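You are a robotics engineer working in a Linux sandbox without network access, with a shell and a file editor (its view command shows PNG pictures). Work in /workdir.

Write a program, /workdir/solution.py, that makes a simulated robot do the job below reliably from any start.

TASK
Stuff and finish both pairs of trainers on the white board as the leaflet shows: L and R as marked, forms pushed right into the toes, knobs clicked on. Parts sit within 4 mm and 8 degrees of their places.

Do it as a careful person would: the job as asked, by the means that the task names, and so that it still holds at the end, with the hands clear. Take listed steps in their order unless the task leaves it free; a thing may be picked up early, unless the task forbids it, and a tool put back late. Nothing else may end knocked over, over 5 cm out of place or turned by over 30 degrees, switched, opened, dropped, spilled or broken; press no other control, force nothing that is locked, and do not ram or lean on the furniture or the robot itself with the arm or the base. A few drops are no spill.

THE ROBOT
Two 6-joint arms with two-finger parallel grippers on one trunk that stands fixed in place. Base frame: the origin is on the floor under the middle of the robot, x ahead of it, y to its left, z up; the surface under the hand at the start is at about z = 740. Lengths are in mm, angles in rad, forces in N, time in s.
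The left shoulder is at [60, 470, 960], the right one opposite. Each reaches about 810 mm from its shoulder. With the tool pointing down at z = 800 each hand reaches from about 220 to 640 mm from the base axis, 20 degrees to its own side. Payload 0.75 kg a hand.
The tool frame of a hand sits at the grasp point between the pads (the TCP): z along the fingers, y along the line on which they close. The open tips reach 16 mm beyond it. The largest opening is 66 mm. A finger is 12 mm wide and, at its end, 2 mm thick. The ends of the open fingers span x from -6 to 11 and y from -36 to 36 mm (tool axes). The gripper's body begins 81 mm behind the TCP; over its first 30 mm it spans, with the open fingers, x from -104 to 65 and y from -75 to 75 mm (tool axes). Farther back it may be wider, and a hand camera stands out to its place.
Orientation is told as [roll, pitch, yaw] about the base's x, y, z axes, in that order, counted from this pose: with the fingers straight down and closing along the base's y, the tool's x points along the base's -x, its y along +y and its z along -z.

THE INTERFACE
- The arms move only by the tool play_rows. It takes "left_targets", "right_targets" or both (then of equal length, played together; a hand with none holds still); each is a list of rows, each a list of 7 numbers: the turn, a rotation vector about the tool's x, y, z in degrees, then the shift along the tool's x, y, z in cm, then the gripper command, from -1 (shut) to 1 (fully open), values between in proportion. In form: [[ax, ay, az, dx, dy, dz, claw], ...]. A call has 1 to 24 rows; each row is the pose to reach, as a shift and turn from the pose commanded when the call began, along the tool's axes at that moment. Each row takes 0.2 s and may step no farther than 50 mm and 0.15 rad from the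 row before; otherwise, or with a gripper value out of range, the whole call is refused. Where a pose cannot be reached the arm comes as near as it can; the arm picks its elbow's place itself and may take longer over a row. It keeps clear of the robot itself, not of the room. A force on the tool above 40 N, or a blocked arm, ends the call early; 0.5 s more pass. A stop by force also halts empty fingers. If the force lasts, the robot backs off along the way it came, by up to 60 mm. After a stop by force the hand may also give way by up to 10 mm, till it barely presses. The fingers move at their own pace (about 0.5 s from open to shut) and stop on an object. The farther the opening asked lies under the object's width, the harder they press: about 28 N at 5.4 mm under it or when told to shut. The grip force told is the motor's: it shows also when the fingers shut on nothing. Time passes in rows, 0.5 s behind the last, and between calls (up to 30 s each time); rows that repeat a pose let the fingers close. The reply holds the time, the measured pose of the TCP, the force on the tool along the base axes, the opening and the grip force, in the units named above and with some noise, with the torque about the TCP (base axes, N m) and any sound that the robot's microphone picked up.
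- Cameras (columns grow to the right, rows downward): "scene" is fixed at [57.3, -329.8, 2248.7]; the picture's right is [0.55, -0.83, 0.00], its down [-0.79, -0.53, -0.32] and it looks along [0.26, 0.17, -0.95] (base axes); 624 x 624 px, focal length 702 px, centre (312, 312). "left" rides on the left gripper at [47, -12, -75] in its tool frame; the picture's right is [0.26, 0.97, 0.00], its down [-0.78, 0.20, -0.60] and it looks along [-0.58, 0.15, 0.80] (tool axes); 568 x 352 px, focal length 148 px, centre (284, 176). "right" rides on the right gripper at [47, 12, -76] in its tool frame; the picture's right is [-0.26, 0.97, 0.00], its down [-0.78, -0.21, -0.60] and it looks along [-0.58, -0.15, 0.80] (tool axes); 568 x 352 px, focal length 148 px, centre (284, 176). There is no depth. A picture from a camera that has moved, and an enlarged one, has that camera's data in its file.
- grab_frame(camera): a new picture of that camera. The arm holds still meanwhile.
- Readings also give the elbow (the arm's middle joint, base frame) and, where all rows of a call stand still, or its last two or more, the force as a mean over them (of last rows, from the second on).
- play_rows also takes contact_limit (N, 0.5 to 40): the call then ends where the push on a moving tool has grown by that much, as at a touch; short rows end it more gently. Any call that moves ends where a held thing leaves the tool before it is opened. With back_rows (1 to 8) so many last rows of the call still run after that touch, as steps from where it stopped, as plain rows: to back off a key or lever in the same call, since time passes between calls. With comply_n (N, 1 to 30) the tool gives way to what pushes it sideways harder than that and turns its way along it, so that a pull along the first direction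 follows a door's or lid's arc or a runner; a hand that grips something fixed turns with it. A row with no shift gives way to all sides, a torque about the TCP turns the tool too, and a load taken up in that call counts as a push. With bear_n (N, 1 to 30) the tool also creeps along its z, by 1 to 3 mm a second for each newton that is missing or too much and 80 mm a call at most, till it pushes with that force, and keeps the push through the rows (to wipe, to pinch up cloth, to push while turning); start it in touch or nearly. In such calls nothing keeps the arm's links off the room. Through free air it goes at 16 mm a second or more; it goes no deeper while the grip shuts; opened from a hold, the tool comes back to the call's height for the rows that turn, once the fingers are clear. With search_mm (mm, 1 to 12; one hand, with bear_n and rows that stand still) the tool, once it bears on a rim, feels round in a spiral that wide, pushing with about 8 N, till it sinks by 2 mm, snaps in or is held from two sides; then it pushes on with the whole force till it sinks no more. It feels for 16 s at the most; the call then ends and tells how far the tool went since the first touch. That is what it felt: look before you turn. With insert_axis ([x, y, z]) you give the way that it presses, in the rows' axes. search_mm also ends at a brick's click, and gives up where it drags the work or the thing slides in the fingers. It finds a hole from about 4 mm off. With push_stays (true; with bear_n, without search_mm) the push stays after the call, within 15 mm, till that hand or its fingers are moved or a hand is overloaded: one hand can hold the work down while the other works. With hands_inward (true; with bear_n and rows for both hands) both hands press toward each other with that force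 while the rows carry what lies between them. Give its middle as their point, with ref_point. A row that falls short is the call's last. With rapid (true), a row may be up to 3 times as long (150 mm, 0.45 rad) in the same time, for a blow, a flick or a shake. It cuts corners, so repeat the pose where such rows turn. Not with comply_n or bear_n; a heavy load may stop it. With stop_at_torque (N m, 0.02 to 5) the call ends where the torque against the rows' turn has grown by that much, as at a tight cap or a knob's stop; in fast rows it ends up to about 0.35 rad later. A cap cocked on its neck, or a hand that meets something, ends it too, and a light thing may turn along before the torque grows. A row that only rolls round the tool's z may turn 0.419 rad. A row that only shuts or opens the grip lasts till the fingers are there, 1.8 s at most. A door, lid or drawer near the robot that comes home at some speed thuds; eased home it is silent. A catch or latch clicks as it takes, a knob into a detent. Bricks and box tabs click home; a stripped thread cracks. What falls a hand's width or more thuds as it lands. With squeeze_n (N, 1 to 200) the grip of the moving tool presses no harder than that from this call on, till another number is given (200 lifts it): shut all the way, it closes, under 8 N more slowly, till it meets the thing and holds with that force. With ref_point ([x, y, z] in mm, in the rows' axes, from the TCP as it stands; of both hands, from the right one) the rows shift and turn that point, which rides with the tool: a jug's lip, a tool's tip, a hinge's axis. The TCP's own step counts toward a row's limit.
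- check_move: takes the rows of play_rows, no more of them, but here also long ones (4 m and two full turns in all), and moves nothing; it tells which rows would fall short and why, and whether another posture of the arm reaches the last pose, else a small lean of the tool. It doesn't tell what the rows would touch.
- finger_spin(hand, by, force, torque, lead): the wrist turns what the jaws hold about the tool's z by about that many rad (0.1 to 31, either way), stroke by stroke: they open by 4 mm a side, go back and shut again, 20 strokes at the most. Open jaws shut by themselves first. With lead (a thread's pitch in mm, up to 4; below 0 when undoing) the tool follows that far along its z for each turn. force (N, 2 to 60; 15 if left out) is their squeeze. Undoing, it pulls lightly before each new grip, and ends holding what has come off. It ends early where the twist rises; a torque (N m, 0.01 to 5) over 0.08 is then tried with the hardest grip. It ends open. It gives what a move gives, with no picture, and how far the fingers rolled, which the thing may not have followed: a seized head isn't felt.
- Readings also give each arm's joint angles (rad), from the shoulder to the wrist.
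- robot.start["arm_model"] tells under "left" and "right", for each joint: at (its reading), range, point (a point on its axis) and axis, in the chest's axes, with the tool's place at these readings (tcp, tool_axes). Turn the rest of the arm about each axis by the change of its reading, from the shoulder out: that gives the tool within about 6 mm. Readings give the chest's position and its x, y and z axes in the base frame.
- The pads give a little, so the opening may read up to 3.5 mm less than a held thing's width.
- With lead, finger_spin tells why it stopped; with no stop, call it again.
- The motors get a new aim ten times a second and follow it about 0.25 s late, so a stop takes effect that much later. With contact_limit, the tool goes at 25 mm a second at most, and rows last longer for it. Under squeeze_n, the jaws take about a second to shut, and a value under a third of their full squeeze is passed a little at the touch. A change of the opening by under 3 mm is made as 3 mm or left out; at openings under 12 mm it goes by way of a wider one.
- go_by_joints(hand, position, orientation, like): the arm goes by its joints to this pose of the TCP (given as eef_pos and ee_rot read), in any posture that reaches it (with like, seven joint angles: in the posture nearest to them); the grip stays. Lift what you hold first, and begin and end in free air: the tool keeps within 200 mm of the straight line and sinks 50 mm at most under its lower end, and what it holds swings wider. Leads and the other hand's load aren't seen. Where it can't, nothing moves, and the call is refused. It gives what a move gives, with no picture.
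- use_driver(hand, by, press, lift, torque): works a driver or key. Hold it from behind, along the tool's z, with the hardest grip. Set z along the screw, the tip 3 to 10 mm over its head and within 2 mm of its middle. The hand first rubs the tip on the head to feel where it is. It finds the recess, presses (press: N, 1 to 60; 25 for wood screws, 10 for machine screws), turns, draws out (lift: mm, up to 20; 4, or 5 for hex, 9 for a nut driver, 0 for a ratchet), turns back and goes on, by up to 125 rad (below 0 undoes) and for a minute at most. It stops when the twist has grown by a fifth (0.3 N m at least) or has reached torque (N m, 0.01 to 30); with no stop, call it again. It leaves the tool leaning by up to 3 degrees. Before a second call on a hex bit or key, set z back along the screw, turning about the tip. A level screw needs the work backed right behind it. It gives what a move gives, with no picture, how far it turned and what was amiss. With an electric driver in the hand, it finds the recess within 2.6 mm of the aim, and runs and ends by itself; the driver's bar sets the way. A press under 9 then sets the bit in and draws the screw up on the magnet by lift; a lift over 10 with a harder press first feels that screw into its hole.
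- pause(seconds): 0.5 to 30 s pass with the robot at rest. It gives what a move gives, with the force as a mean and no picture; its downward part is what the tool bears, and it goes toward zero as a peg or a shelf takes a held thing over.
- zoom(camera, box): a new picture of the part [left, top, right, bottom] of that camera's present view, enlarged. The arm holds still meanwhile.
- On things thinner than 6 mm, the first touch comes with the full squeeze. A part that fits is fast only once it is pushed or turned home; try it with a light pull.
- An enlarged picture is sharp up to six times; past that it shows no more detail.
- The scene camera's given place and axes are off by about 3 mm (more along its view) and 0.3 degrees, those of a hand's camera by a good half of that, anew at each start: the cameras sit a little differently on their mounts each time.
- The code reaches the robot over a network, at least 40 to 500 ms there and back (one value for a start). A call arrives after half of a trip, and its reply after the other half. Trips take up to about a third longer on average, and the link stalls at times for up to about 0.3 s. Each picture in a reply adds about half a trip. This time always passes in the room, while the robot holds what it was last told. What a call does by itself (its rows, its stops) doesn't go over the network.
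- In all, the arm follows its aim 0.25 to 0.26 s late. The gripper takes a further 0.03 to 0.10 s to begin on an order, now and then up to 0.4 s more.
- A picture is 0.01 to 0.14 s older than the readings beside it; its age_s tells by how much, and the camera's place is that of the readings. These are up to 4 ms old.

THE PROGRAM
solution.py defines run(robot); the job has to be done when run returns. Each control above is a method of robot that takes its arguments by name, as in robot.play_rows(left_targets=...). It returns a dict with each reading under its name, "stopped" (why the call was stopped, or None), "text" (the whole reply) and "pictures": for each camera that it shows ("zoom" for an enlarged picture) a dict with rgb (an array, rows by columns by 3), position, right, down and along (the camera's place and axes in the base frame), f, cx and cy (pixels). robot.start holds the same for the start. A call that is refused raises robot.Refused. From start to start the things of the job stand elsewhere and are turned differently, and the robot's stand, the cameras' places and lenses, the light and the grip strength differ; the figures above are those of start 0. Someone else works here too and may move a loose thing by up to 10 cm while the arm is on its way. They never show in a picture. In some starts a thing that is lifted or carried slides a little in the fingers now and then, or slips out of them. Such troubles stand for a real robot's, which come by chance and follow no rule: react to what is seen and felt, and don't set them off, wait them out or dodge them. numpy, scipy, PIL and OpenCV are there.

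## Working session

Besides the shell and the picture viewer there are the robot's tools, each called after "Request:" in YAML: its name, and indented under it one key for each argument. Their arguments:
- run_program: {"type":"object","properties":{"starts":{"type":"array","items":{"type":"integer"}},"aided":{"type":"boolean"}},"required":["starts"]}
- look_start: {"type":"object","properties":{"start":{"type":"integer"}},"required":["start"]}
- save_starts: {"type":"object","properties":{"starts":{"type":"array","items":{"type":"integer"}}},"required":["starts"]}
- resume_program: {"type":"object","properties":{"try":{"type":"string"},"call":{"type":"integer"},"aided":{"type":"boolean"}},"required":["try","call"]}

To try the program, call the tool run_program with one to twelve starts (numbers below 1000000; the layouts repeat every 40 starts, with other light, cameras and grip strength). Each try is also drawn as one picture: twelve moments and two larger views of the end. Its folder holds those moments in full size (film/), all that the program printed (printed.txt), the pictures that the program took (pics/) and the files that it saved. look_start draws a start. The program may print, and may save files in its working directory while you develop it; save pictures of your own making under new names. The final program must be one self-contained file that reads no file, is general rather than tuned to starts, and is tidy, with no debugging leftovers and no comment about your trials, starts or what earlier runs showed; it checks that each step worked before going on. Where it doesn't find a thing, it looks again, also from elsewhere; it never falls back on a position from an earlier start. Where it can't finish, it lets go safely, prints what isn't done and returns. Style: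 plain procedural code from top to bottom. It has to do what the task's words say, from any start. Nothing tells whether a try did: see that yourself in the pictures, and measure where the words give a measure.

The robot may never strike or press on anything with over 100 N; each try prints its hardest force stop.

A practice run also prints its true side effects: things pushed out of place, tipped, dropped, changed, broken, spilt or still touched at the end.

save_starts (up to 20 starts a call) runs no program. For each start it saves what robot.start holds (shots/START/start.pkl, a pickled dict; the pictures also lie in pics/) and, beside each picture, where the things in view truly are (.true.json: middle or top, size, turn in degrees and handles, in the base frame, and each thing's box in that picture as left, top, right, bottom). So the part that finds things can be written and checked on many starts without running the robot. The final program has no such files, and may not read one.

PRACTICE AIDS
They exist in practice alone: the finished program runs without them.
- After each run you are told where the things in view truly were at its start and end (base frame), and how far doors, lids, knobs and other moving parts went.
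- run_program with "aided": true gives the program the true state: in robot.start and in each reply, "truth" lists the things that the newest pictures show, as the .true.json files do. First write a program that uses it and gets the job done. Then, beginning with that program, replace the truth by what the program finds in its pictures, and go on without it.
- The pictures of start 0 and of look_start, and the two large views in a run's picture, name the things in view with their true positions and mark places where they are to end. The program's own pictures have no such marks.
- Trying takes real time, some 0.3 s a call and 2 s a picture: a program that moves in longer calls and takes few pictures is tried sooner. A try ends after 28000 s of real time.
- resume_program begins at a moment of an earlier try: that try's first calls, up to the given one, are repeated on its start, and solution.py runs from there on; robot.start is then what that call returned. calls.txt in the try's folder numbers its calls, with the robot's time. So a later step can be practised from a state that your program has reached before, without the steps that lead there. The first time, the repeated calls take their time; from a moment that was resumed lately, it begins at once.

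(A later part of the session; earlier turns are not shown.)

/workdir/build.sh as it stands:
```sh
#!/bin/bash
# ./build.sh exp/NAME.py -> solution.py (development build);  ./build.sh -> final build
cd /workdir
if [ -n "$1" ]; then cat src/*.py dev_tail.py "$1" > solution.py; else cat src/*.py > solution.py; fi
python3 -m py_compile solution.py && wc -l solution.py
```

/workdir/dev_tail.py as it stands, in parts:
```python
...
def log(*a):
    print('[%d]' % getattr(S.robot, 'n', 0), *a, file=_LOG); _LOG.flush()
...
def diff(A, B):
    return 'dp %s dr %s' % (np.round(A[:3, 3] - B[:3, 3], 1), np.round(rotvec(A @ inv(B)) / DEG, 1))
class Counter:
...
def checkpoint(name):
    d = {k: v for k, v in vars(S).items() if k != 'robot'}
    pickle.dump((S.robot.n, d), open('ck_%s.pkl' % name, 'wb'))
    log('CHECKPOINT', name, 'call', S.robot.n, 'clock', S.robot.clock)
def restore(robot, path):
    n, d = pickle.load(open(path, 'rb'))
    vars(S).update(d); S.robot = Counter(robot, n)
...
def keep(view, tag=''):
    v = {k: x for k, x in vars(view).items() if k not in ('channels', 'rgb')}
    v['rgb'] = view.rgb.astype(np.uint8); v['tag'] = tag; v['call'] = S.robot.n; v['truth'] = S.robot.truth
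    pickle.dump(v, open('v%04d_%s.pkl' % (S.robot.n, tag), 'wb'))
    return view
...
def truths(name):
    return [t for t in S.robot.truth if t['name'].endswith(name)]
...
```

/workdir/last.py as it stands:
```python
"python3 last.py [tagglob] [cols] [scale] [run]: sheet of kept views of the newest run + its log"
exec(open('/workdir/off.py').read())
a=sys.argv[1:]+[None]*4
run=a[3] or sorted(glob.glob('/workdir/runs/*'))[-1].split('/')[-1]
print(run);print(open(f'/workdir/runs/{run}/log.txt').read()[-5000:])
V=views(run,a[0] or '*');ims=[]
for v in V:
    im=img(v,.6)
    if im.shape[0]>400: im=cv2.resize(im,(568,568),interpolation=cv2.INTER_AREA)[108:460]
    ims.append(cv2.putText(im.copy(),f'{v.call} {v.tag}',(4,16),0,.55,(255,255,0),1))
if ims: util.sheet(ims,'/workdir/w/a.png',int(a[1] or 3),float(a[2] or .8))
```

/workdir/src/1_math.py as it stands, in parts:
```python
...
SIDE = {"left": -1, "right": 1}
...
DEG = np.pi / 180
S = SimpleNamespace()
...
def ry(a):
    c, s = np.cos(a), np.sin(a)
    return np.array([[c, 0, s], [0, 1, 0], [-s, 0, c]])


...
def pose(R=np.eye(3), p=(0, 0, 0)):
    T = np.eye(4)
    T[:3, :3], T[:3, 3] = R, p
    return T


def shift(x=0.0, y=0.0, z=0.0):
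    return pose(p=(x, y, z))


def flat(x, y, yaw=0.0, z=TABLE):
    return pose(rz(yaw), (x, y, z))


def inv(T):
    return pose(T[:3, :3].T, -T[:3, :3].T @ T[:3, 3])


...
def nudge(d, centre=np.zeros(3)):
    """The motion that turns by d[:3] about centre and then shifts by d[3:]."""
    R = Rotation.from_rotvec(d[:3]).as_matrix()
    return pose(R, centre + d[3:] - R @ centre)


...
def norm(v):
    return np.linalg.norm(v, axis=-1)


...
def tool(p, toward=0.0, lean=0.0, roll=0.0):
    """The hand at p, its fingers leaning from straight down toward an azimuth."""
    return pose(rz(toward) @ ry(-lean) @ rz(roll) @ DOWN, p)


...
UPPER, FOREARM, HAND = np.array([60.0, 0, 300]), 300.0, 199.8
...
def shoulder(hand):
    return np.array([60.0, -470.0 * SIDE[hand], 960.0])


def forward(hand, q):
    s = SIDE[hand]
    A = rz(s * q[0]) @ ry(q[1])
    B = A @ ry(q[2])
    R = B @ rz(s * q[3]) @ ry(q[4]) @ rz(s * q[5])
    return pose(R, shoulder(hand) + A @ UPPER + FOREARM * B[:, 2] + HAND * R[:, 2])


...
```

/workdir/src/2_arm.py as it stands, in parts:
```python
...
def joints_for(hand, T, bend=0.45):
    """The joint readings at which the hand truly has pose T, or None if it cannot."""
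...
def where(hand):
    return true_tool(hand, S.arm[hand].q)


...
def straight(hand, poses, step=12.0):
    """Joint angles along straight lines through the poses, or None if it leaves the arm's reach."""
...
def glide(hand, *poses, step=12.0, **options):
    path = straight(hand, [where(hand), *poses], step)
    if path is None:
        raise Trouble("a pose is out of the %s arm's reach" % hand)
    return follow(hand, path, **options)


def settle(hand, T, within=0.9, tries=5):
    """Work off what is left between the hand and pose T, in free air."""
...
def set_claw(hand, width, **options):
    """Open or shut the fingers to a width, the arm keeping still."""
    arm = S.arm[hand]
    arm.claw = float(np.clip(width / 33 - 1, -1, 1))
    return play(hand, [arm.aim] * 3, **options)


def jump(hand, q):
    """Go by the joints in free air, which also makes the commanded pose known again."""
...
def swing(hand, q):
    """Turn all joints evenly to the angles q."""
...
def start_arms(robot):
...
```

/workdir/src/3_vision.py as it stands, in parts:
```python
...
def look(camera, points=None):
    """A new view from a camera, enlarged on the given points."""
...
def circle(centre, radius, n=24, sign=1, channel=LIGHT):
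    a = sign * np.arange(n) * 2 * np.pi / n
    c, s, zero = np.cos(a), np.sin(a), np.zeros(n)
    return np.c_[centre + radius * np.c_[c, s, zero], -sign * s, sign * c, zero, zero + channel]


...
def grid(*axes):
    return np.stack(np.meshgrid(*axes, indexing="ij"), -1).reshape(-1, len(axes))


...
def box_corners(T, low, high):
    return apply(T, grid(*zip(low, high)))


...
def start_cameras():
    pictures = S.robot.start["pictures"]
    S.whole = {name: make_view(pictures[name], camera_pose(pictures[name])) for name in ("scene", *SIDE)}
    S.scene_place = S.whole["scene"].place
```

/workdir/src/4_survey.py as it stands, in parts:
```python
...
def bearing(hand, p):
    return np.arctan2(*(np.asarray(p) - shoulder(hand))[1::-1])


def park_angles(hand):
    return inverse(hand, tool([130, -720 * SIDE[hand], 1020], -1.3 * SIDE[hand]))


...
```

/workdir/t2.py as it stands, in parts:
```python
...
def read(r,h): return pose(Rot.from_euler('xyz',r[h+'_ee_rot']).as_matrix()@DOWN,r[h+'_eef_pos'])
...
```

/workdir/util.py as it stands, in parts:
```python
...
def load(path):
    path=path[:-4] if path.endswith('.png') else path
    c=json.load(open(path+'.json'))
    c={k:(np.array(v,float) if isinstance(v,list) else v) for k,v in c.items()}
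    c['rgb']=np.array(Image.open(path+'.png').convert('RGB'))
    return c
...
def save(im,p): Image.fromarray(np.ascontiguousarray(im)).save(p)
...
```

View /workdir/w/b.png

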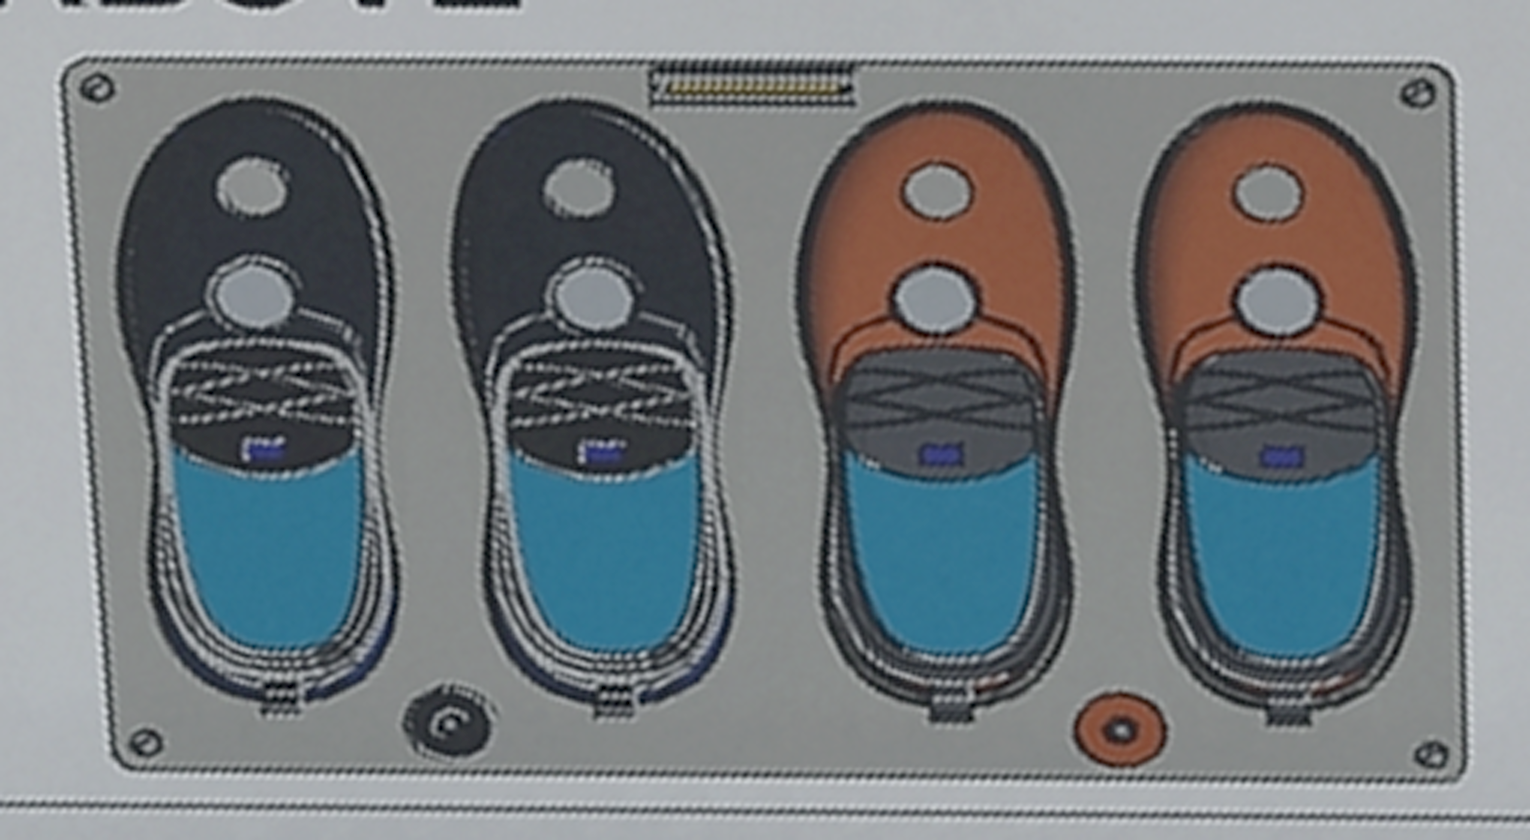

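```bash
cd /workdir && python3 - <<'E'
import cv2,numpy as np,util
c=np.array(util.Image.open('w/b.png'))
src=np.float32([[60,58],[1453,64],[1467,779],[115,769]]);dst=np.float32([[128,202],[128,-202],[-128,-202],[-128,202]])
H=cv2.getPerspectiveTransform(src,dst)
P={'knob':[(253,297),(594,299),(935,300),(1278,301)],'disc':[(252,188),(579,189),(938,191),(1269,192)],'label':[(264,451),(602,453),(941,455),(1282,457)],'tab':[(281,716),(616,719),(952,722),(1289,725)],'ring':[(449,724),(1120,731)],'card':[(669,87),(838,88)],'toe':[(253,97),(936,101)],'heel':[(245,700),(915,704)],'screw':[(97,87),(1418,94),(145,742),(1431,754)]}
for k,p in P.items(): print(k,cv2.perspectiveTransform(np.float32([p]),H)[0].round(1).tolist())
M=np.array([[0,-4,4*205],[-4,0,4*130],[0,0,1.]])@H
r=cv2.warpPerspective(c,M,(1640,1040))
util.save(util.grid(r[:,820:1230],130,0,.25,10),'w/b.png')
E
```

```text
knob [[44.0, 150.60000610351562], [43.900001525878906, 50.400001525878906], [44.20000076293945, -49.5], [44.5, -149.6999969482422]]
disc [[82.5999984741211, 148.6999969482422], [82.80000305175781, 53.0], [82.80000305175781, -51.70000076293945], [83.0, -147.89999389648438]]
label [[-11.199999809265137, 150.5], [-11.199999809265137, 50.599998474121094], [-11.199999809265137, -49.29999923706055], [-11.199999809265137, -149.60000610351562]]
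tab [[-107.9000015258789, 151.0], [-108.19999694824219, 50.79999923706055], [-108.4000015258789, -49.29999923706055], [-108.5999984741211, -149.5]]
ring [[-110.4000015258789, 100.9000015258789], [-111.19999694824219, -99.19999694824219]]
card [[118.80000305175781, 25.200000762939453], [118.69999694824219, -23.899999618530273]]
toe [[114.5999984741211, 146.5], [114.30000305175781, -52.20000076293945]]
heel [[-102.0999984741211, 161.39999389648438], [-101.80000305175781, -38.5]]
screw [[117.9000015258789, 191.8000030517578], [117.5, -191.6999969482422], [-117.9000015258789, 192.39999389648438], [-118.9000015258789, -191.5]]
```

View /workdir/w/b.png

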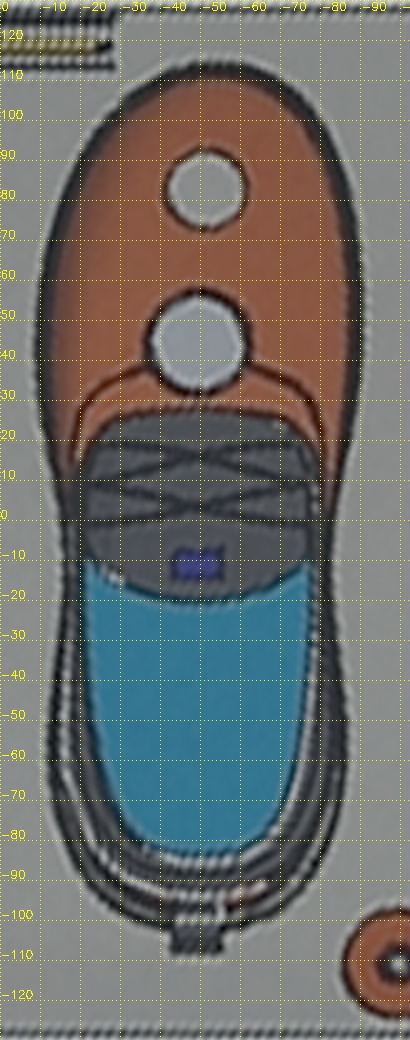

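```bash
cd /workdir
cat > exp/common.py <<'E'
TIP = shift(4, 0, 16)
def tip(p, toward=0, lean=0, roll=0): return tool(p, toward, lean, roll) @ inv(TIP)
def tr(name, p, rel=None):
    ts = truths(name)
    if not ts: return '-'
    t = min(ts, key=lambda t: norm(np.array(t['centre'][:2]) - p[:2]))
    if 'now' in t: return 'tongue %.0f' % t['now']
    c = np.array(t['centre']) - (0 if rel is None else rel)
    return '%s %s yaw %.0f tilt %d z %s' % (name, c, t['yaw'] + 90, t['tilt'], np.array(t['foot_top_z']) - (0 if rel is None else rel[2]))
def snap(p, tag, r=130):
    keep(look('scene', box_corners(shift(*p), (-r, -r, -40), (r, r, 40))), tag)
E
cat exp/common.py - > exp/e4.py <<'E'
def experiment(robot):
    restore(robot, '/workdir/runs/009_start0/ck_shoe.pkl')
    h = 'left'; arm = S.arm[h]
    F = flat(350.5, 273.6, -88.2 * DEG)
    B = S.board @ flat(2, 149.5, 0, 8); O = np.array([489, 114, 748.])
    G = F @ tip([-34, 0, 8], 0, 50 * DEG)
    arm.claw = 1
    swing(h, joints_for(h, shift(z=110) @ G))
    glide(h, shift(z=35) @ G); settle(h, shift(z=35) @ G)
    glide(h, G, step=6); settle(h, G, 1.2, 2); log(diff(where(h), G))
    set_claw(h, 0, squeeze_n=14); log('width', arm.width)
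    keep(look(h), 'held'); log(tr('form', F[:3, 3]))
    glide(h, shift(z=130) @ G)
    keep(look(h), 'lift'); log(tr('form', F[:3, 3]), arm.width)
    held = inv(G) @ F
    def at(x, z, th): return B @ pose(ry(th * DEG), [x, 0, z]) @ shift(-51) @ inv(held)
    swing(h, joints_for(h, at(-38, 130, 50)))
    glide(h, at(-36, 85, 50)); settle(h, at(-36, 85, 50))
    checkpoint('over')
    for s in ((-36, 60, 50), (-30, 45, 50), (-22, 35, 50), (-12, 31, 45), (0, 30, 38), (12, 29, 30), (24, 28, 22)):
        st = glide(h, at(*s), step=4, learn=False)
        keep(look(h), 'in'); log(s, st, diff(where(h), at(*s)), arm.force, arm.width, '\n   ', tr('form', O, O), tr('trainer', O, O), tr('tongue', O))
        if s[0] in (-22, 0, 24): snap(B[:3, 3] + [-40, 0, 70], 'in', 70)
E
./build.sh exp/e4.py
```

```text
706 solution.py
```

Request:
resume_program:
  try: "009_start0"
  call: 64
  aided: true

```text
start 0: the program ran to its end; ended at 151 s after 36 calls; force stops 0; side effects: kids form1 is still touched; kids form1 does not stay where it was left; picture: runs/010_start0/film.png
truly, at the start (base frame, mm): small black trainer middle [519.0, -297.0, 787.0], turned -91.0 degrees; small shoe form middle [325.0, 401.0, 756.0], turned 115.0 degrees; small black trainer middle [537.0, 396.0, 787.0], turned -108.0 degrees; small shoe form middle [346.0, 266.0, 756.0], turned -178.0 degrees; small orange trainer middle [518.0, 232.0, 787.0], turned -83.0 degrees; small shoe form middle [343.0, -305.0, 756.0], turned -3.0 degrees; small orange trainer middle [615.0, -448.0, 787.0], turned 75.0 degrees; small shoe form middle [412.0, -503.0, 756.0], turned -51.0 degrees; black size ring middle [330.0, -93.0, 747.0], turned 17.0 degrees; orange size ring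 middle [291.0, -39.0, 747.0], turned -9.0 degrees; yellow lot card middle [306.0, -212.0, 782.0], turned -7.0 degrees; lacing knob middle [340.0, 165.0, 746.0], turned -17.0 degrees; lacing knob middle [315.0, 103.0, 746.0], turned -178.0 degrees; lacing knob middle [274.0, 27.0, 746.0], turned -160.0 degrees; lacing knob middle [344.0, -41.0, 746.0], turned 88.0 degrees; small orange left trainer tongue middle [520.0, 233.0, 805.0], turned to 0.0 degrees (shut -40.0, open 75.0)
truly, at the end (base frame, mm): small black trainer middle [519.0, -297.0, 787.0], turned -91.0 degrees; small shoe form middle [325.0, 401.0, 756.0], turned 116.0 degrees; small black trainer middle [537.0, 396.0, 787.0], turned -108.0 degrees; small shoe form middle [463.0, 108.0, 816.0], turned -102.0 degrees; small orange trainer middle [490.0, 114.0, 795.0], turned -90.0 degrees; small shoe form middle [343.0, -305.0, 756.0], turned -3.0 degrees; small orange trainer middle [615.0, -448.0, 787.0], turned 75.0 degrees; small shoe form middle [412.0, -503.0, 756.0], turned -51.0 degrees; black size ring middle [330.0, -93.0, 747.0], turned 17.0 degrees; orange size ring middle [291.0, -39.0, 747.0], turned -9.0 degrees; yellow lot card middle [306.0, -212.0, 782.0], turned -7.0 degrees; lacing knob middle [340.0, 165.0, 746.0], turned -17.0 degrees; lacing knob middle [315.0, 103.0, 746.0], turned -178.0 degrees; lacing knob middle [274.0, 27.0, 746.0], turned -160.0 degrees; lacing knob middle [344.0, -41.0, 746.0], turned 88.0 degrees; small orange left trainer tongue middle [493.0, 115.0, 818.0], turned to 16.8 degrees (shut -40.0, open 75.0)
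truly, parts that move: small orange left trainer tongue turns from -40 (shut) to 75 (open) degrees: 0 at the start, 0 to 16.8 on the way, 16.8 at the end; small black right trainer tongue turns from -40 (shut) to 75 (open) degrees: 0 at the start, 0 to 0 on the way, 0 at the end
```

```bash
cd /workdir && python3 last.py
```

```text
010_start0
[73] dp [ 1.5 -1.2  2.3] dr [-0.2  0.   0.3]
[74] width 37.7
[75] form [347. 263. 756.] yaw -89 tilt 0 z [740. 772.]
[77] form [345. 267. 884.] yaw -89 tilt 1 z [867. 900.] 37.7
[83] CHECKPOINT over call 83 clock 137.0
[85] (-36, 60, 50) None dp [-0.   0.5 -7.3] dr [0.7 0.6 0.1] [ 1.  -0.2  4.9] 37.7 
    form [-58.   1.  98.] yaw -1 tilt 52 z [ 48. 148.] trainer [ 0.  0. 47.] yaw 1 tilt 0 z [ 0. 94.] tongue 0
[87] (-30, 45, 50) stopped in row 4 (left hand): the held thing left the tool; the commanded pose is now the measured one dp [ 0.3  3.  -9. ] dr [1.  0.8 0.8] [ 1.4 -1.2  0.5] 0.0 
    form [-42.   1.  65.] yaw 3 tilt 43 z [ 18. 112.] trainer [-1.  0. 47.] yaw 0 tilt 0 z [ 0. 94.] tongue 0
[89] (-22, 35, 50) None dp [-3.5 -2.2 -0.3] dr [-0.   0.3 -0.6] [-10.    5.4   7.8] 0.0 
    form [-39.  -1.  66.] yaw -3 tilt 46 z [ 16. 115.] trainer [ 0.  0. 47.] yaw 0 tilt 0 z [ 0. 94.] tongue 0
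[92] (-12, 31, 45) None dp [-0.2 -3.5  8.6] dr [-0.8 -0.2  0.1] [ 11.9 -11.9   3.2] 0.0 
    form [-34.  -2.  67.] yaw -5 tilt 50 z [ 16. 119.] trainer [ 0.  0. 47.] yaw 0 tilt 0 z [ 0. 94.] tongue 2
[94] (0, 30, 38) None dp [-0.  -5.1 15.6] dr [-1.4 -0.7 -0.1] [  8.2 -10.4   6.6] 0.0 
    form [-32.  -3.  68.] yaw -7 tilt 52 z [ 15. 121.] trainer [ 0.  0. 47.] yaw 0 tilt 0 z [ 0. 94.] tongue 6
[97] (12, 29, 30) None dp [-2.3 -7.7  5.3] dr [-0.6 -0.5 -0.4] [ 1.7 -7.6 17.4] 0.0 
    form [-29.  -4.  68.] yaw -8 tilt 56 z [ 13. 123.] trainer [ 0.  0. 47.] yaw 0 tilt 0 z [ 0. 94.] tongue 13
[99] (24, 28, 22) None dp [ -3.7 -10.2  11.4] dr [-0.9 -0.8 -0.8] [-4.9 -4.9 22. ] 0.0 
    form [-26.  -6.  68.] yaw -12 tilt 57 z [ 12. 125.] trainer [ 1.  0. 47.] yaw 0 tilt 0 z [ 0. 94.] tongue 17
```

View /workdir/w/a.png

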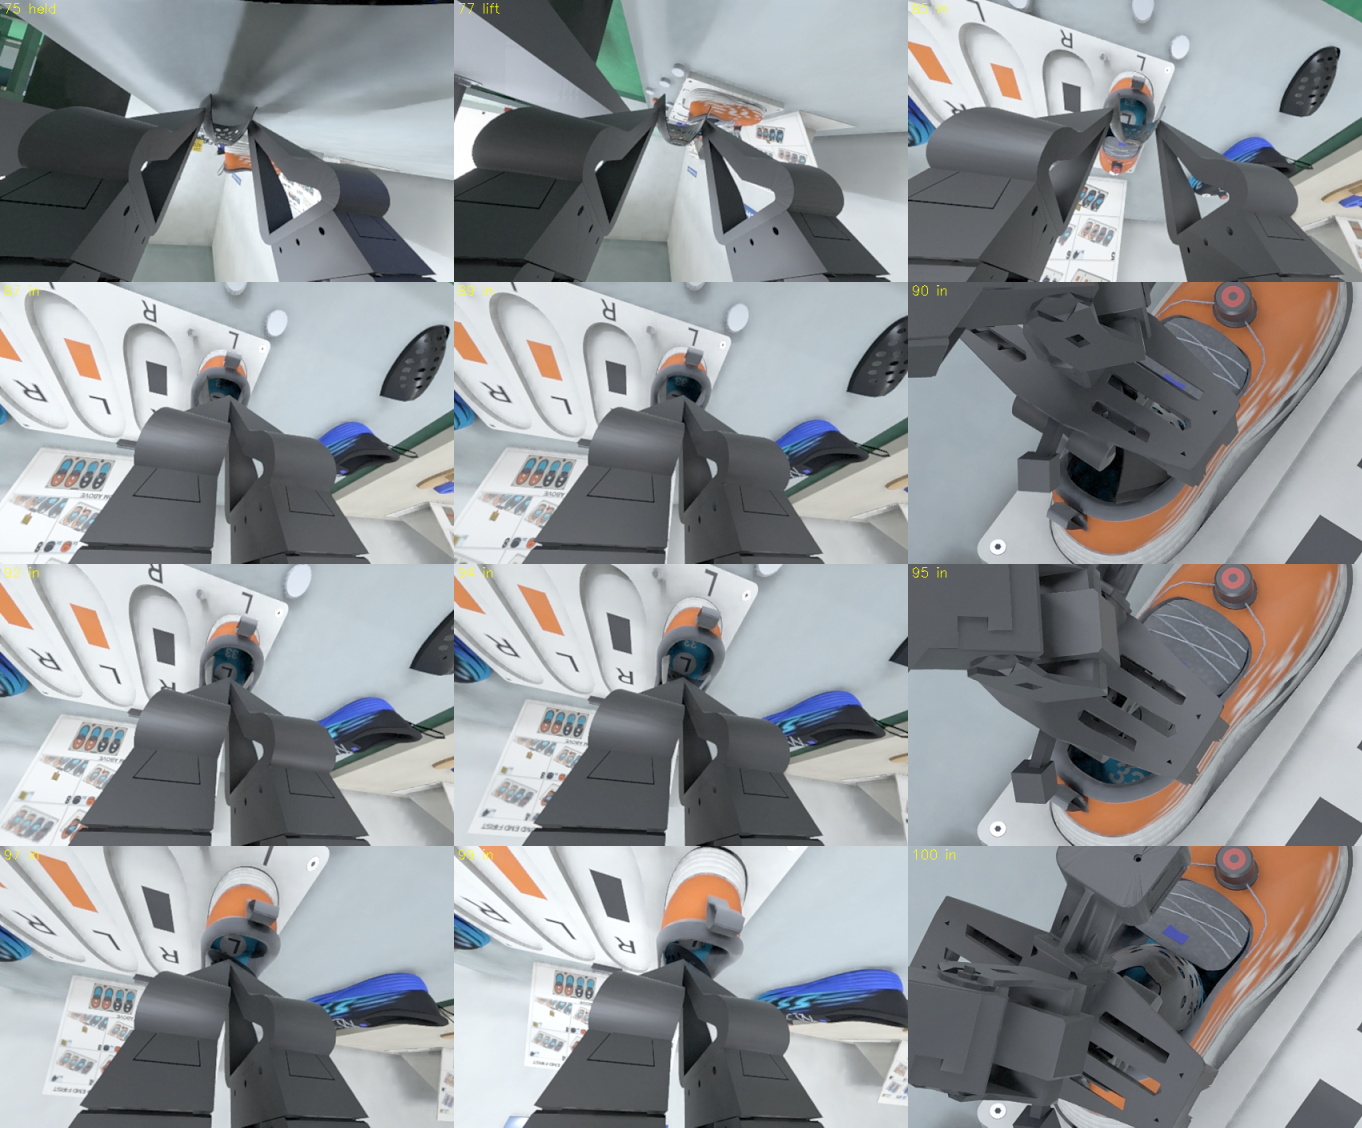

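```bash
cd /workdir && cat exp/common.py - > exp/e5.py <<'E'
def experiment(robot):
    start_arms(Counter(robot)); start_cameras()
    for h in SIDE: jump(h, park_angles(h))
    rng = np.random.default_rng(int(abs(robot.start['left_eef_pos'][0]) * 10)); D = []
    for h in SIDE:
        arm = S.arm[h]; n = 0
        def rec(f, *a, **k):
            q0, a0 = arm.q.copy(), arm.aim.copy(); f(*a, **k)
            D.append((h, f.__name__, q0, a0, arm.q.copy(), arm.aim.copy(), arm.force.copy()))
        while n < 9:
            p = np.array([rng.uniform(280, 600), -SIDE[h] * rng.uniform(30, 520), rng.uniform(905, 930)])
            T = tool(p, bearing(h, p) + rng.uniform(-1, 1), rng.uniform(0, 1), rng.uniform(-1, 1))
            q = joints_for(h, T, 0.6)
            if q is None or q[4] < .3: continue
            n += 1
            rec(swing, h, q)
            for i in range(6):
                a = (25, 25, 8, 8, 2, 2)[i]
                G = nudge(np.r_[rng.normal(0, a / 250, 3), rng.uniform(-a, a, 3)], p) @ (T if i < 2 else where(h))
                if straight(h, [where(h), G]) is None: continue
                rec(glide, h, G, step=6 if i % 2 else 12, learn=False)
        swing(h, park_angles(h))
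    pickle.dump(D, open('lead.pkl', 'wb'))
E
./build.sh exp/e5.py
```

```text
706 solution.py
```

Request:
run_program:
  starts: [0,1,8]

```text
start 0: the program ran to its end; ended at 208 s after 132 calls; force stops 0; side effects: none; picture: runs/011_start0/film.png
truly, at the start (base frame, mm): small black trainer middle [519.0, -297.0, 787.0], turned -91.0 degrees; small shoe form middle [325.0, 401.0, 756.0], turned 115.0 degrees; small black trainer middle [537.0, 396.0, 787.0], turned -108.0 degrees; small shoe form middle [346.0, 266.0, 756.0], turned -178.0 degrees; small orange trainer middle [518.0, 232.0, 787.0], turned -83.0 degrees; small shoe form middle [343.0, -305.0, 756.0], turned -3.0 degrees; small orange trainer middle [615.0, -448.0, 787.0], turned 75.0 degrees; small shoe form middle [412.0, -503.0, 756.0], turned -51.0 degrees; black size ring middle [330.0, -93.0, 747.0], turned 17.0 degrees; orange size ring middle [291.0, -39.0, 747.0], turned -9.0 degrees; yellow lot card middle [306.0, -212.0, 782.0], turned -7.0 degrees; lacing knob middle [340.0, 165.0, 746.0], turned -17.0 degrees; lacing knob middle [315.0, 103.0, 746.0], turned -178.0 degrees; lacing knob middle [274.0, 27.0, 746.0], turned -160.0 degrees; lacing knob middle [344.0, -41.0, 746.0], turned 88.0 degrees; small orange left trainer tongue middle [520.0, 233.0, 805.0], turned to 0.0 degrees (shut -40.0, open 75.0)
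truly, at the end (base frame, mm): small black trainer middle [519.0, -297.0, 787.0], turned -91.0 degrees; small shoe form middle [325.0, 401.0, 756.0], turned 115.0 degrees; small black trainer middle [537.0, 396.0, 787.0], turned -108.0 degrees; small shoe form middle [346.0, 266.0, 756.0], turned -178.0 degrees; small orange trainer middle [518.0, 232.0, 787.0], turned -83.0 degrees; small shoe form middle [343.0, -305.0, 756.0], turned -3.0 degrees; small orange trainer middle [615.0, -448.0, 787.0], turned 75.0 degrees; small shoe form middle [412.0, -503.0, 756.0], turned -51.0 degrees; black size ring middle [330.0, -93.0, 747.0], turned 17.0 degrees; orange size ring middle [291.0, -39.0, 747.0], turned -9.0 degrees; yellow lot card middle [306.0, -212.0, 782.0], turned -7.0 degrees; lacing knob middle [340.0, 165.0, 746.0], turned -17.0 degrees; lacing knob middle [315.0, 103.0, 746.0], turned -178.0 degrees; lacing knob middle [274.0, 27.0, 746.0], turned -160.0 degrees; lacing knob middle [344.0, -41.0, 746.0], turned 88.0 degrees
truly, parts that move: small orange left trainer tongue turns from -40 (shut) to 75 (open) degrees: 0 at the start, 0 to 0 on the way, 0 at the end; small black left trainer tongue turns from -40 (shut) to 75 (open) degrees: 0 at the start, 0 to 0 on the way, 0 at the end; small black right trainer tongue turns from -40 (shut) to 75 (open) degrees: 0 at the start, 0 to 0 on the way, 0 at the end; small orange right trainer tongue turns from -40 (shut) to 75 (open) degrees: 0 at the start, 0 to 0 on the way, 0 at the end

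start 1: the program ran to its end; ended at 239 s after 131 calls; force stops 0; side effects: none; picture: runs/011_start1/film.png
truly, at the start (base frame, mm): small black trainer middle [491.0, -329.0, 787.0], turned -92.0 degrees; small shoe form middle [285.0, 421.0, 756.0], turned -172.0 degrees; small black trainer middle [460.0, 386.0, 787.0], turned -85.0 degrees; small shoe form middle [289.0, 219.0, 756.0], turned 11.0 degrees; small orange trainer middle [469.0, 241.0, 787.0], turned -85.0 degrees; small shoe form middle [315.0, -292.0, 756.0], turned 7.0 degrees; small orange trainer middle [576.0, -501.0, 787.0], turned 61.0 degrees; small shoe form middle [293.0, -433.0, 756.0], turned 121.0 degrees; black size ring middle [229.0, -149.0, 747.0], turned -90.0 degrees; orange size ring middle [225.0, -286.0, 747.0], turned 106.0 degrees; yellow lot card middle [268.0, -203.0, 782.0], turned 0.0 degrees; lacing knob middle [258.0, 135.0, 746.0], turned -90.0 degrees; lacing knob middle [244.0, 63.0, 746.0], turned 14.0 degrees; lacing knob middle [271.0, -43.0, 746.0], turned 27.0 degrees; lacing knob middle [235.0, -103.0, 746.0], turned 8.0 degrees; card stand middle [268.0, -203.0, 749.0], turned 0.0 degrees
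truly, at the end (base frame, mm): small black trainer middle [491.0, -329.0, 787.0], turned -92.0 degrees; small shoe form middle [285.0, 421.0, 756.0], turned -172.0 degrees; small black trainer middle [460.0, 386.0, 787.0], turned -85.0 degrees; small shoe form middle [289.0, 219.0, 756.0], turned 11.0 degrees; small orange trainer middle [469.0, 241.0, 787.0], turned -85.0 degrees; small shoe form middle [315.0, -292.0, 756.0], turned 7.0 degrees; small orange trainer middle [576.0, -501.0, 787.0], turned 61.0 degrees; small shoe form middle [293.0, -433.0, 756.0], turned 121.0 degrees; black size ring middle [229.0, -149.0, 747.0], turned -90.0 degrees; orange size ring middle [225.0, -286.0, 747.0], turned 106.0 degrees; yellow lot card middle [268.0, -203.0, 782.0], turned 0.0 degrees; lacing knob middle [258.0, 135.0, 746.0], turned -90.0 degrees; lacing knob middle [244.0, 63.0, 746.0], turned 14.0 degrees; lacing knob middle [271.0, -43.0, 746.0], turned 27.0 degrees; lacing knob middle [235.0, -103.0, 746.0], turned 8.0 degrees
truly, parts that move: small black left trainer tongue turns from -40 (shut) to 75 (open) degrees: 0 at the start, 0 to 0 on the way, 0 at the end; small black right trainer tongue turns from -40 (shut) to 75 (open) degrees: 0 at the start, 0 to 0 on the way, 0 at the end; small orange left trainer tongue turns from -40 (shut) to 75 (open) degrees: 0 at the start, 0 to 0 on the way, 0 at the end; small orange right trainer tongue turns from -40 (shut) to 75 (open) degrees: 0 at the start, 0 to 0 on the way, 0 at the end

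start 8: the program ran to its end; ended at 223 s after 131 calls; force stops 0; side effects: none; picture: runs/011_start8/film.png
truly, at the start (base frame, mm): small black trainer middle [527.0, -297.0, 787.0], turned -93.0 degrees; small shoe form middle [325.0, 417.0, 756.0], turned -136.0 degrees; small black trainer middle [523.0, 445.0, 787.0], turned -93.0 degrees; small shoe form middle [314.0, 283.0, 756.0], turned 167.0 degrees; small orange trainer middle [498.0, 274.0, 787.0], turned -81.0 degrees; small shoe form middle [344.0, -252.0, 756.0], turned 8.0 degrees; small orange trainer middle [565.0, -475.0, 787.0], turned 131.0 degrees; small shoe form middle [337.0, -443.0, 756.0], turned 0.0 degrees; black size ring middle [271.0, 72.0, 747.0], turned 27.0 degrees; orange size ring middle [262.0, -80.0, 747.0], turned -49.0 degrees; yellow lot card middle [300.0, -155.0, 782.0], turned 7.0 degrees; lacing knob middle [290.0, 196.0, 746.0], turned -88.0 degrees; lacing knob middle [290.0, 143.0, 746.0], turned -67.0 degrees; lacing knob middle [332.0, 74.0, 746.0], turned -53.0 degrees; lacing knob middle [332.0, -83.0, 746.0], turned -74.0 degrees; small black left trainer tongue middle [529.0, -297.0, 805.0], turned to 0.0 degrees (shut -40.0, open 75.0)
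truly, at the end (base frame, mm): small black trainer middle [527.0, -297.0, 787.0], turned -93.0 degrees; small shoe form middle [325.0, 417.0, 756.0], turned -136.0 degrees; small black trainer middle [523.0, 445.0, 787.0], turned -93.0 degrees; small shoe form middle [314.0, 283.0, 756.0], turned 167.0 degrees; small orange trainer middle [498.0, 274.0, 787.0], turned -81.0 degrees; small shoe form middle [344.0, -252.0, 756.0], turned 8.0 degrees; small orange trainer middle [565.0, -475.0, 787.0], turned 131.0 degrees; small shoe form middle [337.0, -443.0, 756.0], turned 0.0 degrees; black size ring middle [271.0, 72.0, 747.0], turned 27.0 degrees; orange size ring middle [262.0, -80.0, 747.0], turned -49.0 degrees; yellow lot card middle [300.0, -155.0, 782.0], turned 7.0 degrees; lacing knob middle [290.0, 196.0, 746.0], turned -88.0 degrees; lacing knob middle [290.0, 143.0, 746.0], turned -67.0 degrees; lacing knob middle [332.0, 74.0, 746.0], turned -53.0 degrees; lacing knob middle [332.0, -83.0, 746.0], turned -74.0 degrees
truly, parts that move: small black left trainer tongue turns from -40 (shut) to 75 (open) degrees: 0 at the start, 0 to 0 on the way, 0 at the end; small black right trainer tongue turns from -40 (shut) to 75 (open) degrees: 0 at the start, 0 to 0 on the way, 0 at the end
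```

```bash
cd /workdir && cat > t11.py <<'E'
exec(open('off.py').read())
def levers(h,q,pt):
    "d(height of point)/dq"
    return np.array([(pt(h,q+d)-pt(h,q-d))/2e-4 for d in np.eye(6)*1e-4])
def zel(h,q): return (ry(q[1])@UPPER)[2]
def zwr(h,q): return (forward(h,q)@shift(z=-HAND))[2,3]
def zh(h,q): return (forward(h,q)@shift(-10,0,-110))[2,3]
fig=[]
for s in (0,1,8):
  for hand in SIDE:
    D=[d for d in pickle.load(open(f'runs/011_start{s}/lead.pkl','rb')) if d[0]==hand and d[1]=='glide']
    q0,a0,q,a,f=[np.array([d[i] for d in D]) for i in range(2,7)]
    L=(a-q)*1000;mv=(q-q0)*1000
    G=np.array([[levers(hand,x,p) for p in (zel,zwr,zh)] for x in q])/100
    print(s,hand,len(D))
    for j in range(6):
        k=abs(mv[:,j])>4;w=np.sign(mv[k,j]);y=L[k,j]
        g=(G[k,2,j]+ (0.7*G[k,0,j]+0.5*G[k,1,j]))
        out=[]
        for X in (np.c_[w*0+1,w],np.c_[w*0+1,w,g,w*abs(g)]):
            c=np.linalg.lstsq(X,y,rcond=None)[0];out+=[c,np.std(y-X@c).round(1)]
        print('  ',j,k.sum(),*out,'g',g.min().round(1),g.max().round(1))
        fig.append((j,mv[:,j],L[:,j],G[:,2,j]+0.7*G[:,0,j]+.5*G[:,1,j]))
im=np.full((600,1500,3),255,np.uint8);cols=[(255,0,0),(255,140,0),(0,160,0),(0,200,200),(0,0,255),(200,0,200)]
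for n,(j,m,l,g) in enumerate(fig):
    x=250*j+125+np.arcsinh(m/4)*25;y=200-l*5.5
    for a,b in zip(x,y): cv2.circle(im,(int(a),int(b)),2,cols[n//6],-1)
for y in range(-60,30,10): im[int(200-y*5.5),::3]=0
util.save(im,'w/b.png')
E
python3 t11.py
```

```text
0 left 54
   0 42 [1.   2.78] 1.8 [1.   2.78 0.   0.  ] 1.8 g 0.0 0.0
   1 43 [-20.82  15.93] 5.8 [-4.92  5.94  2.32  1.57] 1.9 g -10.9 -4.3
   2 46 [-5.47  8.07] 4.2 [3.98 2.05 2.2  1.4 ] 4.1 g -4.8 -3.7
   3 50 [-1.11  3.5 ] 4.9 [-0.17  5.83  5.56 -7.17] 4.4 g -0.6 0.4
   4 53 [-0.81  4.01] 3.8 [-0.78  3.86  0.26  0.73] 3.8 g -0.4 0.3
   5 42 [1.71 2.59] 5.6 [  1.47   2.84 -35.97 -10.36] 5.5 g -0.1 0.1
0 right 54
   0 42 [-0.29  2.22] 1.7 [-0.29  2.22  0.    0.  ] 1.7 g 0.0 0.0
   1 40 [-18.35  15.64] 7.7 [-4.3   8.94  1.95  0.95] 7.4 g -8.8 -5.7
   2 45 [-8.06  7.53] 2.7 [-11.35  10.18  -0.77  -0.61] 2.7 g -4.5 -3.9
   3 48 [-0.42  1.62] 4.1 [-0.33  2.    1.52 -1.34] 4.1 g -0.5 0.4
   4 49 [0.85 2.83] 3.2 [ 0.92  3.48  1.76 -5.12] 3.2 g -0.4 0.1
   5 44 [1.24 2.04] 4.8 [ 0.8   2.08 34.38 -2.61] 4.8 g -0.0 0.1
1 left 54
   0 39 [-0.21  2.76] 1.7 [-0.21  2.76  0.    0.  ] 1.7 g 0.0 0.0
   1 44 [-15.93  14.65] 10.2 [-0.41  5.17  2.54  1.59] 7.0 g -9.3 -1.8
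   2 49 [-8.5   7.26] 3.6 [-4.84  9.26  0.86 -0.47] 3.6 g -4.5 -3.5
   3 46 [-0.09  2.08] 3.9 [0.06 1.32 2.6  3.39] 3.7 g -0.7 0.5
   4 43 [1.63 5.26] 2.6 [ 1.58  6.37 -0.39 -6.72] 2.6 g -0.3 0.4
   5 39 [-0.32  2.98] 4.8 [-0.7   2.81 41.9   4.75] 4.7 g -0.0 0.0
1 right 54
   0 41 [0.07 2.93] 1.9 [0.07 2.93 0.   0.  ] 1.9 g 0.0 0.0
   1 44 [-19.99  17.36] 4.2 [-2.08  5.11  2.67  1.89] 2.3 g -8.8 -3.7
   2 45 [-7.14  7.83] 3.2 [-1.26 -3.51  1.39  2.69] 3.1 g -4.6 -3.8
   3 51 [-0.16  3.57] 4.7 [-0.91  2.71  6.4   1.56] 4.1 g -0.5 0.5
   4 50 [0.89 4.21] 3.3 [ 1.08  4.97  2.84 -4.43] 3.2 g -0.4 0.5
   5 45 [1.61 2.61] 5.5 [  1.87   4.17 -15.52 -63.87] 5.4 g -0.1 0.0
8 left 54
   0 45 [0.48 2.25] 2.8 [0.48 2.25 0.   0.  ] 2.8 g 0.0 0.0
   1 39 [-15.37  15.01] 9.1 [0.56 4.53 2.66 1.75] 4.9 g -9.4 -1.5
   2 44 [-6.53  8.85] 3.4 [-3.3   7.81  0.77  0.26] 3.3 g -4.5 -3.5
   3 48 [-0.15  4.03] 7.4 [-0.31  5.38  9.07 -6.66] 6.9 g -0.4 0.5
   4 50 [-1.13  4.61] 4.1 [-0.67  3.45  3.82  3.95] 4.0 g -0.7 0.4
   5 42 [1.47 5.19] 8.6 [  1.51   5.42   4.52 -16.17] 8.6 g -0.0 0.0
8 right 54
   0 41 [-0.16  3.23] 1.7 [-0.16  3.23  0.    0.  ] 1.7 g 0.0 0.0
   1 41 [-17.74  15.53] 8.0 [-1.06  5.01  2.53  1.69] 2.3 g -10.5 -2.5
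   2 48 [-7.46  8.98] 3.6 [  9.43 -13.47   3.86   5.15] 3.5 g -4.8 -3.7
   3 51 [-0.53  2.49] 4.3 [-0.32  3.17  6.21 -5.02] 4.0 g -0.4 0.4
   4 50 [0.24 5.2 ] 3.8 [0.65 4.93 2.47 1.58] 3.8 g -0.5 0.2
   5 41 [0.72 1.57] 5.5 [ -0.63   2.06 102.6  -26.46] 5.4 g -0.0 0.0
```

View /workdir/w/b.png

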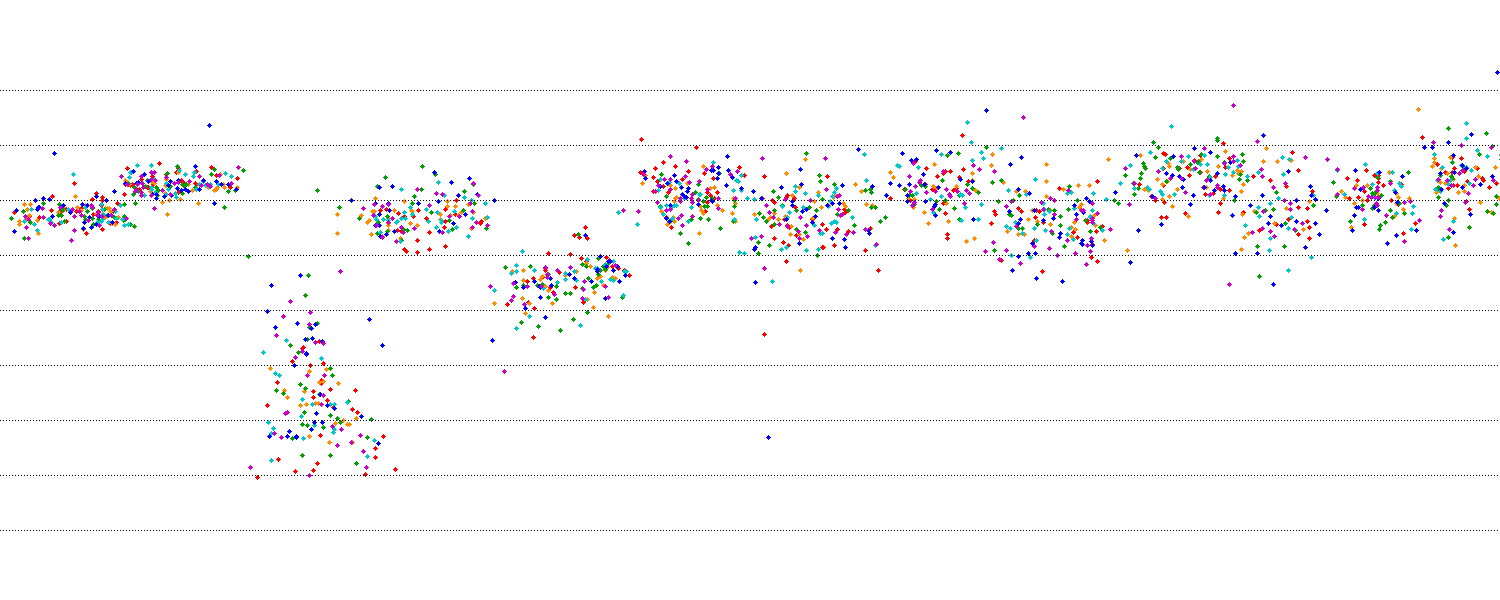

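```bash
cd /workdir && cat > t12.py <<'E'
exec(open('off.py').read())
def load(h,q):
    T=forward(h,q);az=SIDE[h]*q[0];u=np.array([np.cos(az),np.sin(az),0])
    el=(ry(q[1])@UPPER)[0];wr=(T[:3,3]-HAND*T[:3,2]-shoulder(h))@u;hd=T[:3,2]@u
    return np.array([el/300,(wr-el)/300,hd])
R=[]
for s in (0,1,8):
  for hand in SIDE:
    for d in pickle.load(open(f'runs/011_start{s}/lead.pkl','rb')):
        if d[0]==hand: R.append((s,hand,d[1],(d[4]-d[2])*1000,(d[5]-d[4])*1000,load(hand,d[4]),d[4],(d[5]-d[3])*1000))
mv=np.array([r[3] for r in R]);L=np.array([r[4] for r in R]);G=np.array([r[5] for r in R]);gl=np.array([r[2]=='glide' for r in R]);grp=np.array([r[0]*2+(r[1]=='left') for r in R])
res=np.full(L.shape,np.nan)
for j in range(6):
    for w in (-1,1):
        k=(mv[:,j]*w>3)&gl;X=np.c_[np.ones(len(R)),G] if j==1 else np.c_[np.ones(len(R)),G[:,1:]] if j==2 else np.ones((len(R),1))
        c=least_squares(lambda c:X[k]@c-L[k,j],np.zeros(X.shape[1]),loss='cauchy',f_scale=4).x
        res[k,j]=L[k,j]-X[k]@c;r=res[k,j]
        print(j,w,c,'mad',(1.48*np.median(abs(r))).round(1),'by group',np.array([np.median(r[grp[k]==g]) for g in np.unique(grp)]).round(1),'by size',[np.median(r[(abs(mv[k,j])>a)&(abs(mv[k,j])<=b)]).round(1) for a,b in ((3,10),(10,30),(30,1000))])
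for j in range(6):
    a,b=res[:-1,j],res[1:,j];ok=~np.isnan(a+b)&(abs(a)<12)&(abs(b)<12);same=mv[:-1,j]*mv[1:,j]>0;sm=abs(mv[1:,j])<15
    print(j,[(int(m.sum()),np.corrcoef(a[m],b[m])[0,1].round(2)) for m in (ok&same&sm,ok&same&~sm,ok&~same&sm,ok&~same&~sm)])
ok=~np.isnan(res).any(1)&(abs(res)<15).all(1);print(np.corrcoef(res[ok].T))
E
python3 t12.py
```

```text
0 -1 [-2.57] mad 1.7 by group [ 0.5  0.7 -1.  -0.3 -0.5  0.9] by size [np.float64(-0.1), np.float64(0.6), np.float64(-0.4)]
0 1 [2.76] mad 1.4 by group [-0.5  0.8 -0.  -0.3  0.3 -0.4] by size [np.float64(-0.5), np.float64(0.0), np.float64(0.0)]
1 -1 [ -9.63 -28.06 -16.26  -4.83] mad 2.7 by group [ 0.7 -1.2 -1.6  0.4  1.1  1.3] by size [np.float64(1.0), np.float64(0.8), np.float64(-0.6)]
1 1 [ 0.19 -7.49  0.22  0.36] mad 2.3 by group [ 0.4 -1.7 -0.2 -0.   0.5  0.9] by size [np.float64(-0.7), np.float64(-0.6), np.float64(0.7)]
2 -1 [ -4.33 -11.17  -3.03] mad 3.2 by group [ 0.2  1.2  1.  -0.4 -0.5 -0.7] by size [np.float64(1.4), np.float64(1.3), np.float64(-0.9)]
2 1 [-1.73  2.25  3.  ] mad 3.5 by group [-1.4  1.6 -0.4 -2.   0.2  1.4] by size [np.float64(1.6), np.float64(-0.8), np.float64(-0.2)]
3 -1 [-2.85] mad 4.5 by group [ 0.3 -2.  -0.6  0.9 -0.3  0.9] by size [np.float64(0.4), np.float64(1.4), np.float64(-0.4)]
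3 1 [2.2] mad 4.2 by group [-0.3  0.7 -1.1 -0.6 -0.6  0.9] by size [np.float64(-0.3), np.float64(-0.1), np.float64(0.1)]
4 -1 [-3.89] mad 3.6 by group [ 1.1 -0.2  0.8  0.1  0.  -2.6] by size [np.float64(-0.1), np.float64(-0.9), np.float64(0.4)]
4 1 [4.68] mad 3.6 by group [-1.1 -1.4  0.9  2.2  0.7 -1.7] by size [np.float64(-2.2), np.float64(-0.2), np.float64(0.4)]
5 -1 [-1.85] mad 5.0 by group [ 0.8  0.3  1.2 -0.2  1.3 -1.1] by size [np.float64(2.9), np.float64(0.6), np.float64(-0.8)]
5 1 [3.26] mad 5.2 by group [-0.5  0.2  0.2 -1.3 -0.6  1. ] by size [np.float64(-3.9), np.float64(0.5), np.float64(0.9)]
0 [(44, np.float64(0.02)), (36, np.float64(0.18)), (45, np.float64(-0.22)), (62, np.float64(-0.08))]
1 [(29, np.float64(0.25)), (46, np.float64(0.3)), (20, np.float64(-0.2)), (73, np.float64(0.08))]
2 [(44, np.float64(0.3)), (49, np.float64(0.17)), (45, np.float64(0.31)), (81, np.float64(0.12))]
3 [(40, np.float64(0.21)), (59, np.float64(0.13)), (32, np.float64(0.21)), (95, np.float64(0.17))]
4 [(47, np.float64(0.13)), (60, np.float64(0.08)), (41, np.float64(0.23)), (90, np.float64(-0.06))]
5 [(35, np.float64(0.16)), (64, np.float64(-0.08)), (10, np.float64(-0.81)), (82, np.float64(0.08))]
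[[ 1.   -0.04  0.09 -0.21 -0.24  0.41]
 [-0.04  1.   -0.64 -0.12  0.35  0.09]
 [ 0.09 -0.64  1.    0.01 -0.56 -0.03]
 [-0.21 -0.12  0.01  1.   -0.01 -0.66]
 [-0.24  0.35 -0.56 -0.01  1.   -0.  ]
 [ 0.41  0.09 -0.03 -0.66 -0.    1.  ]]
```

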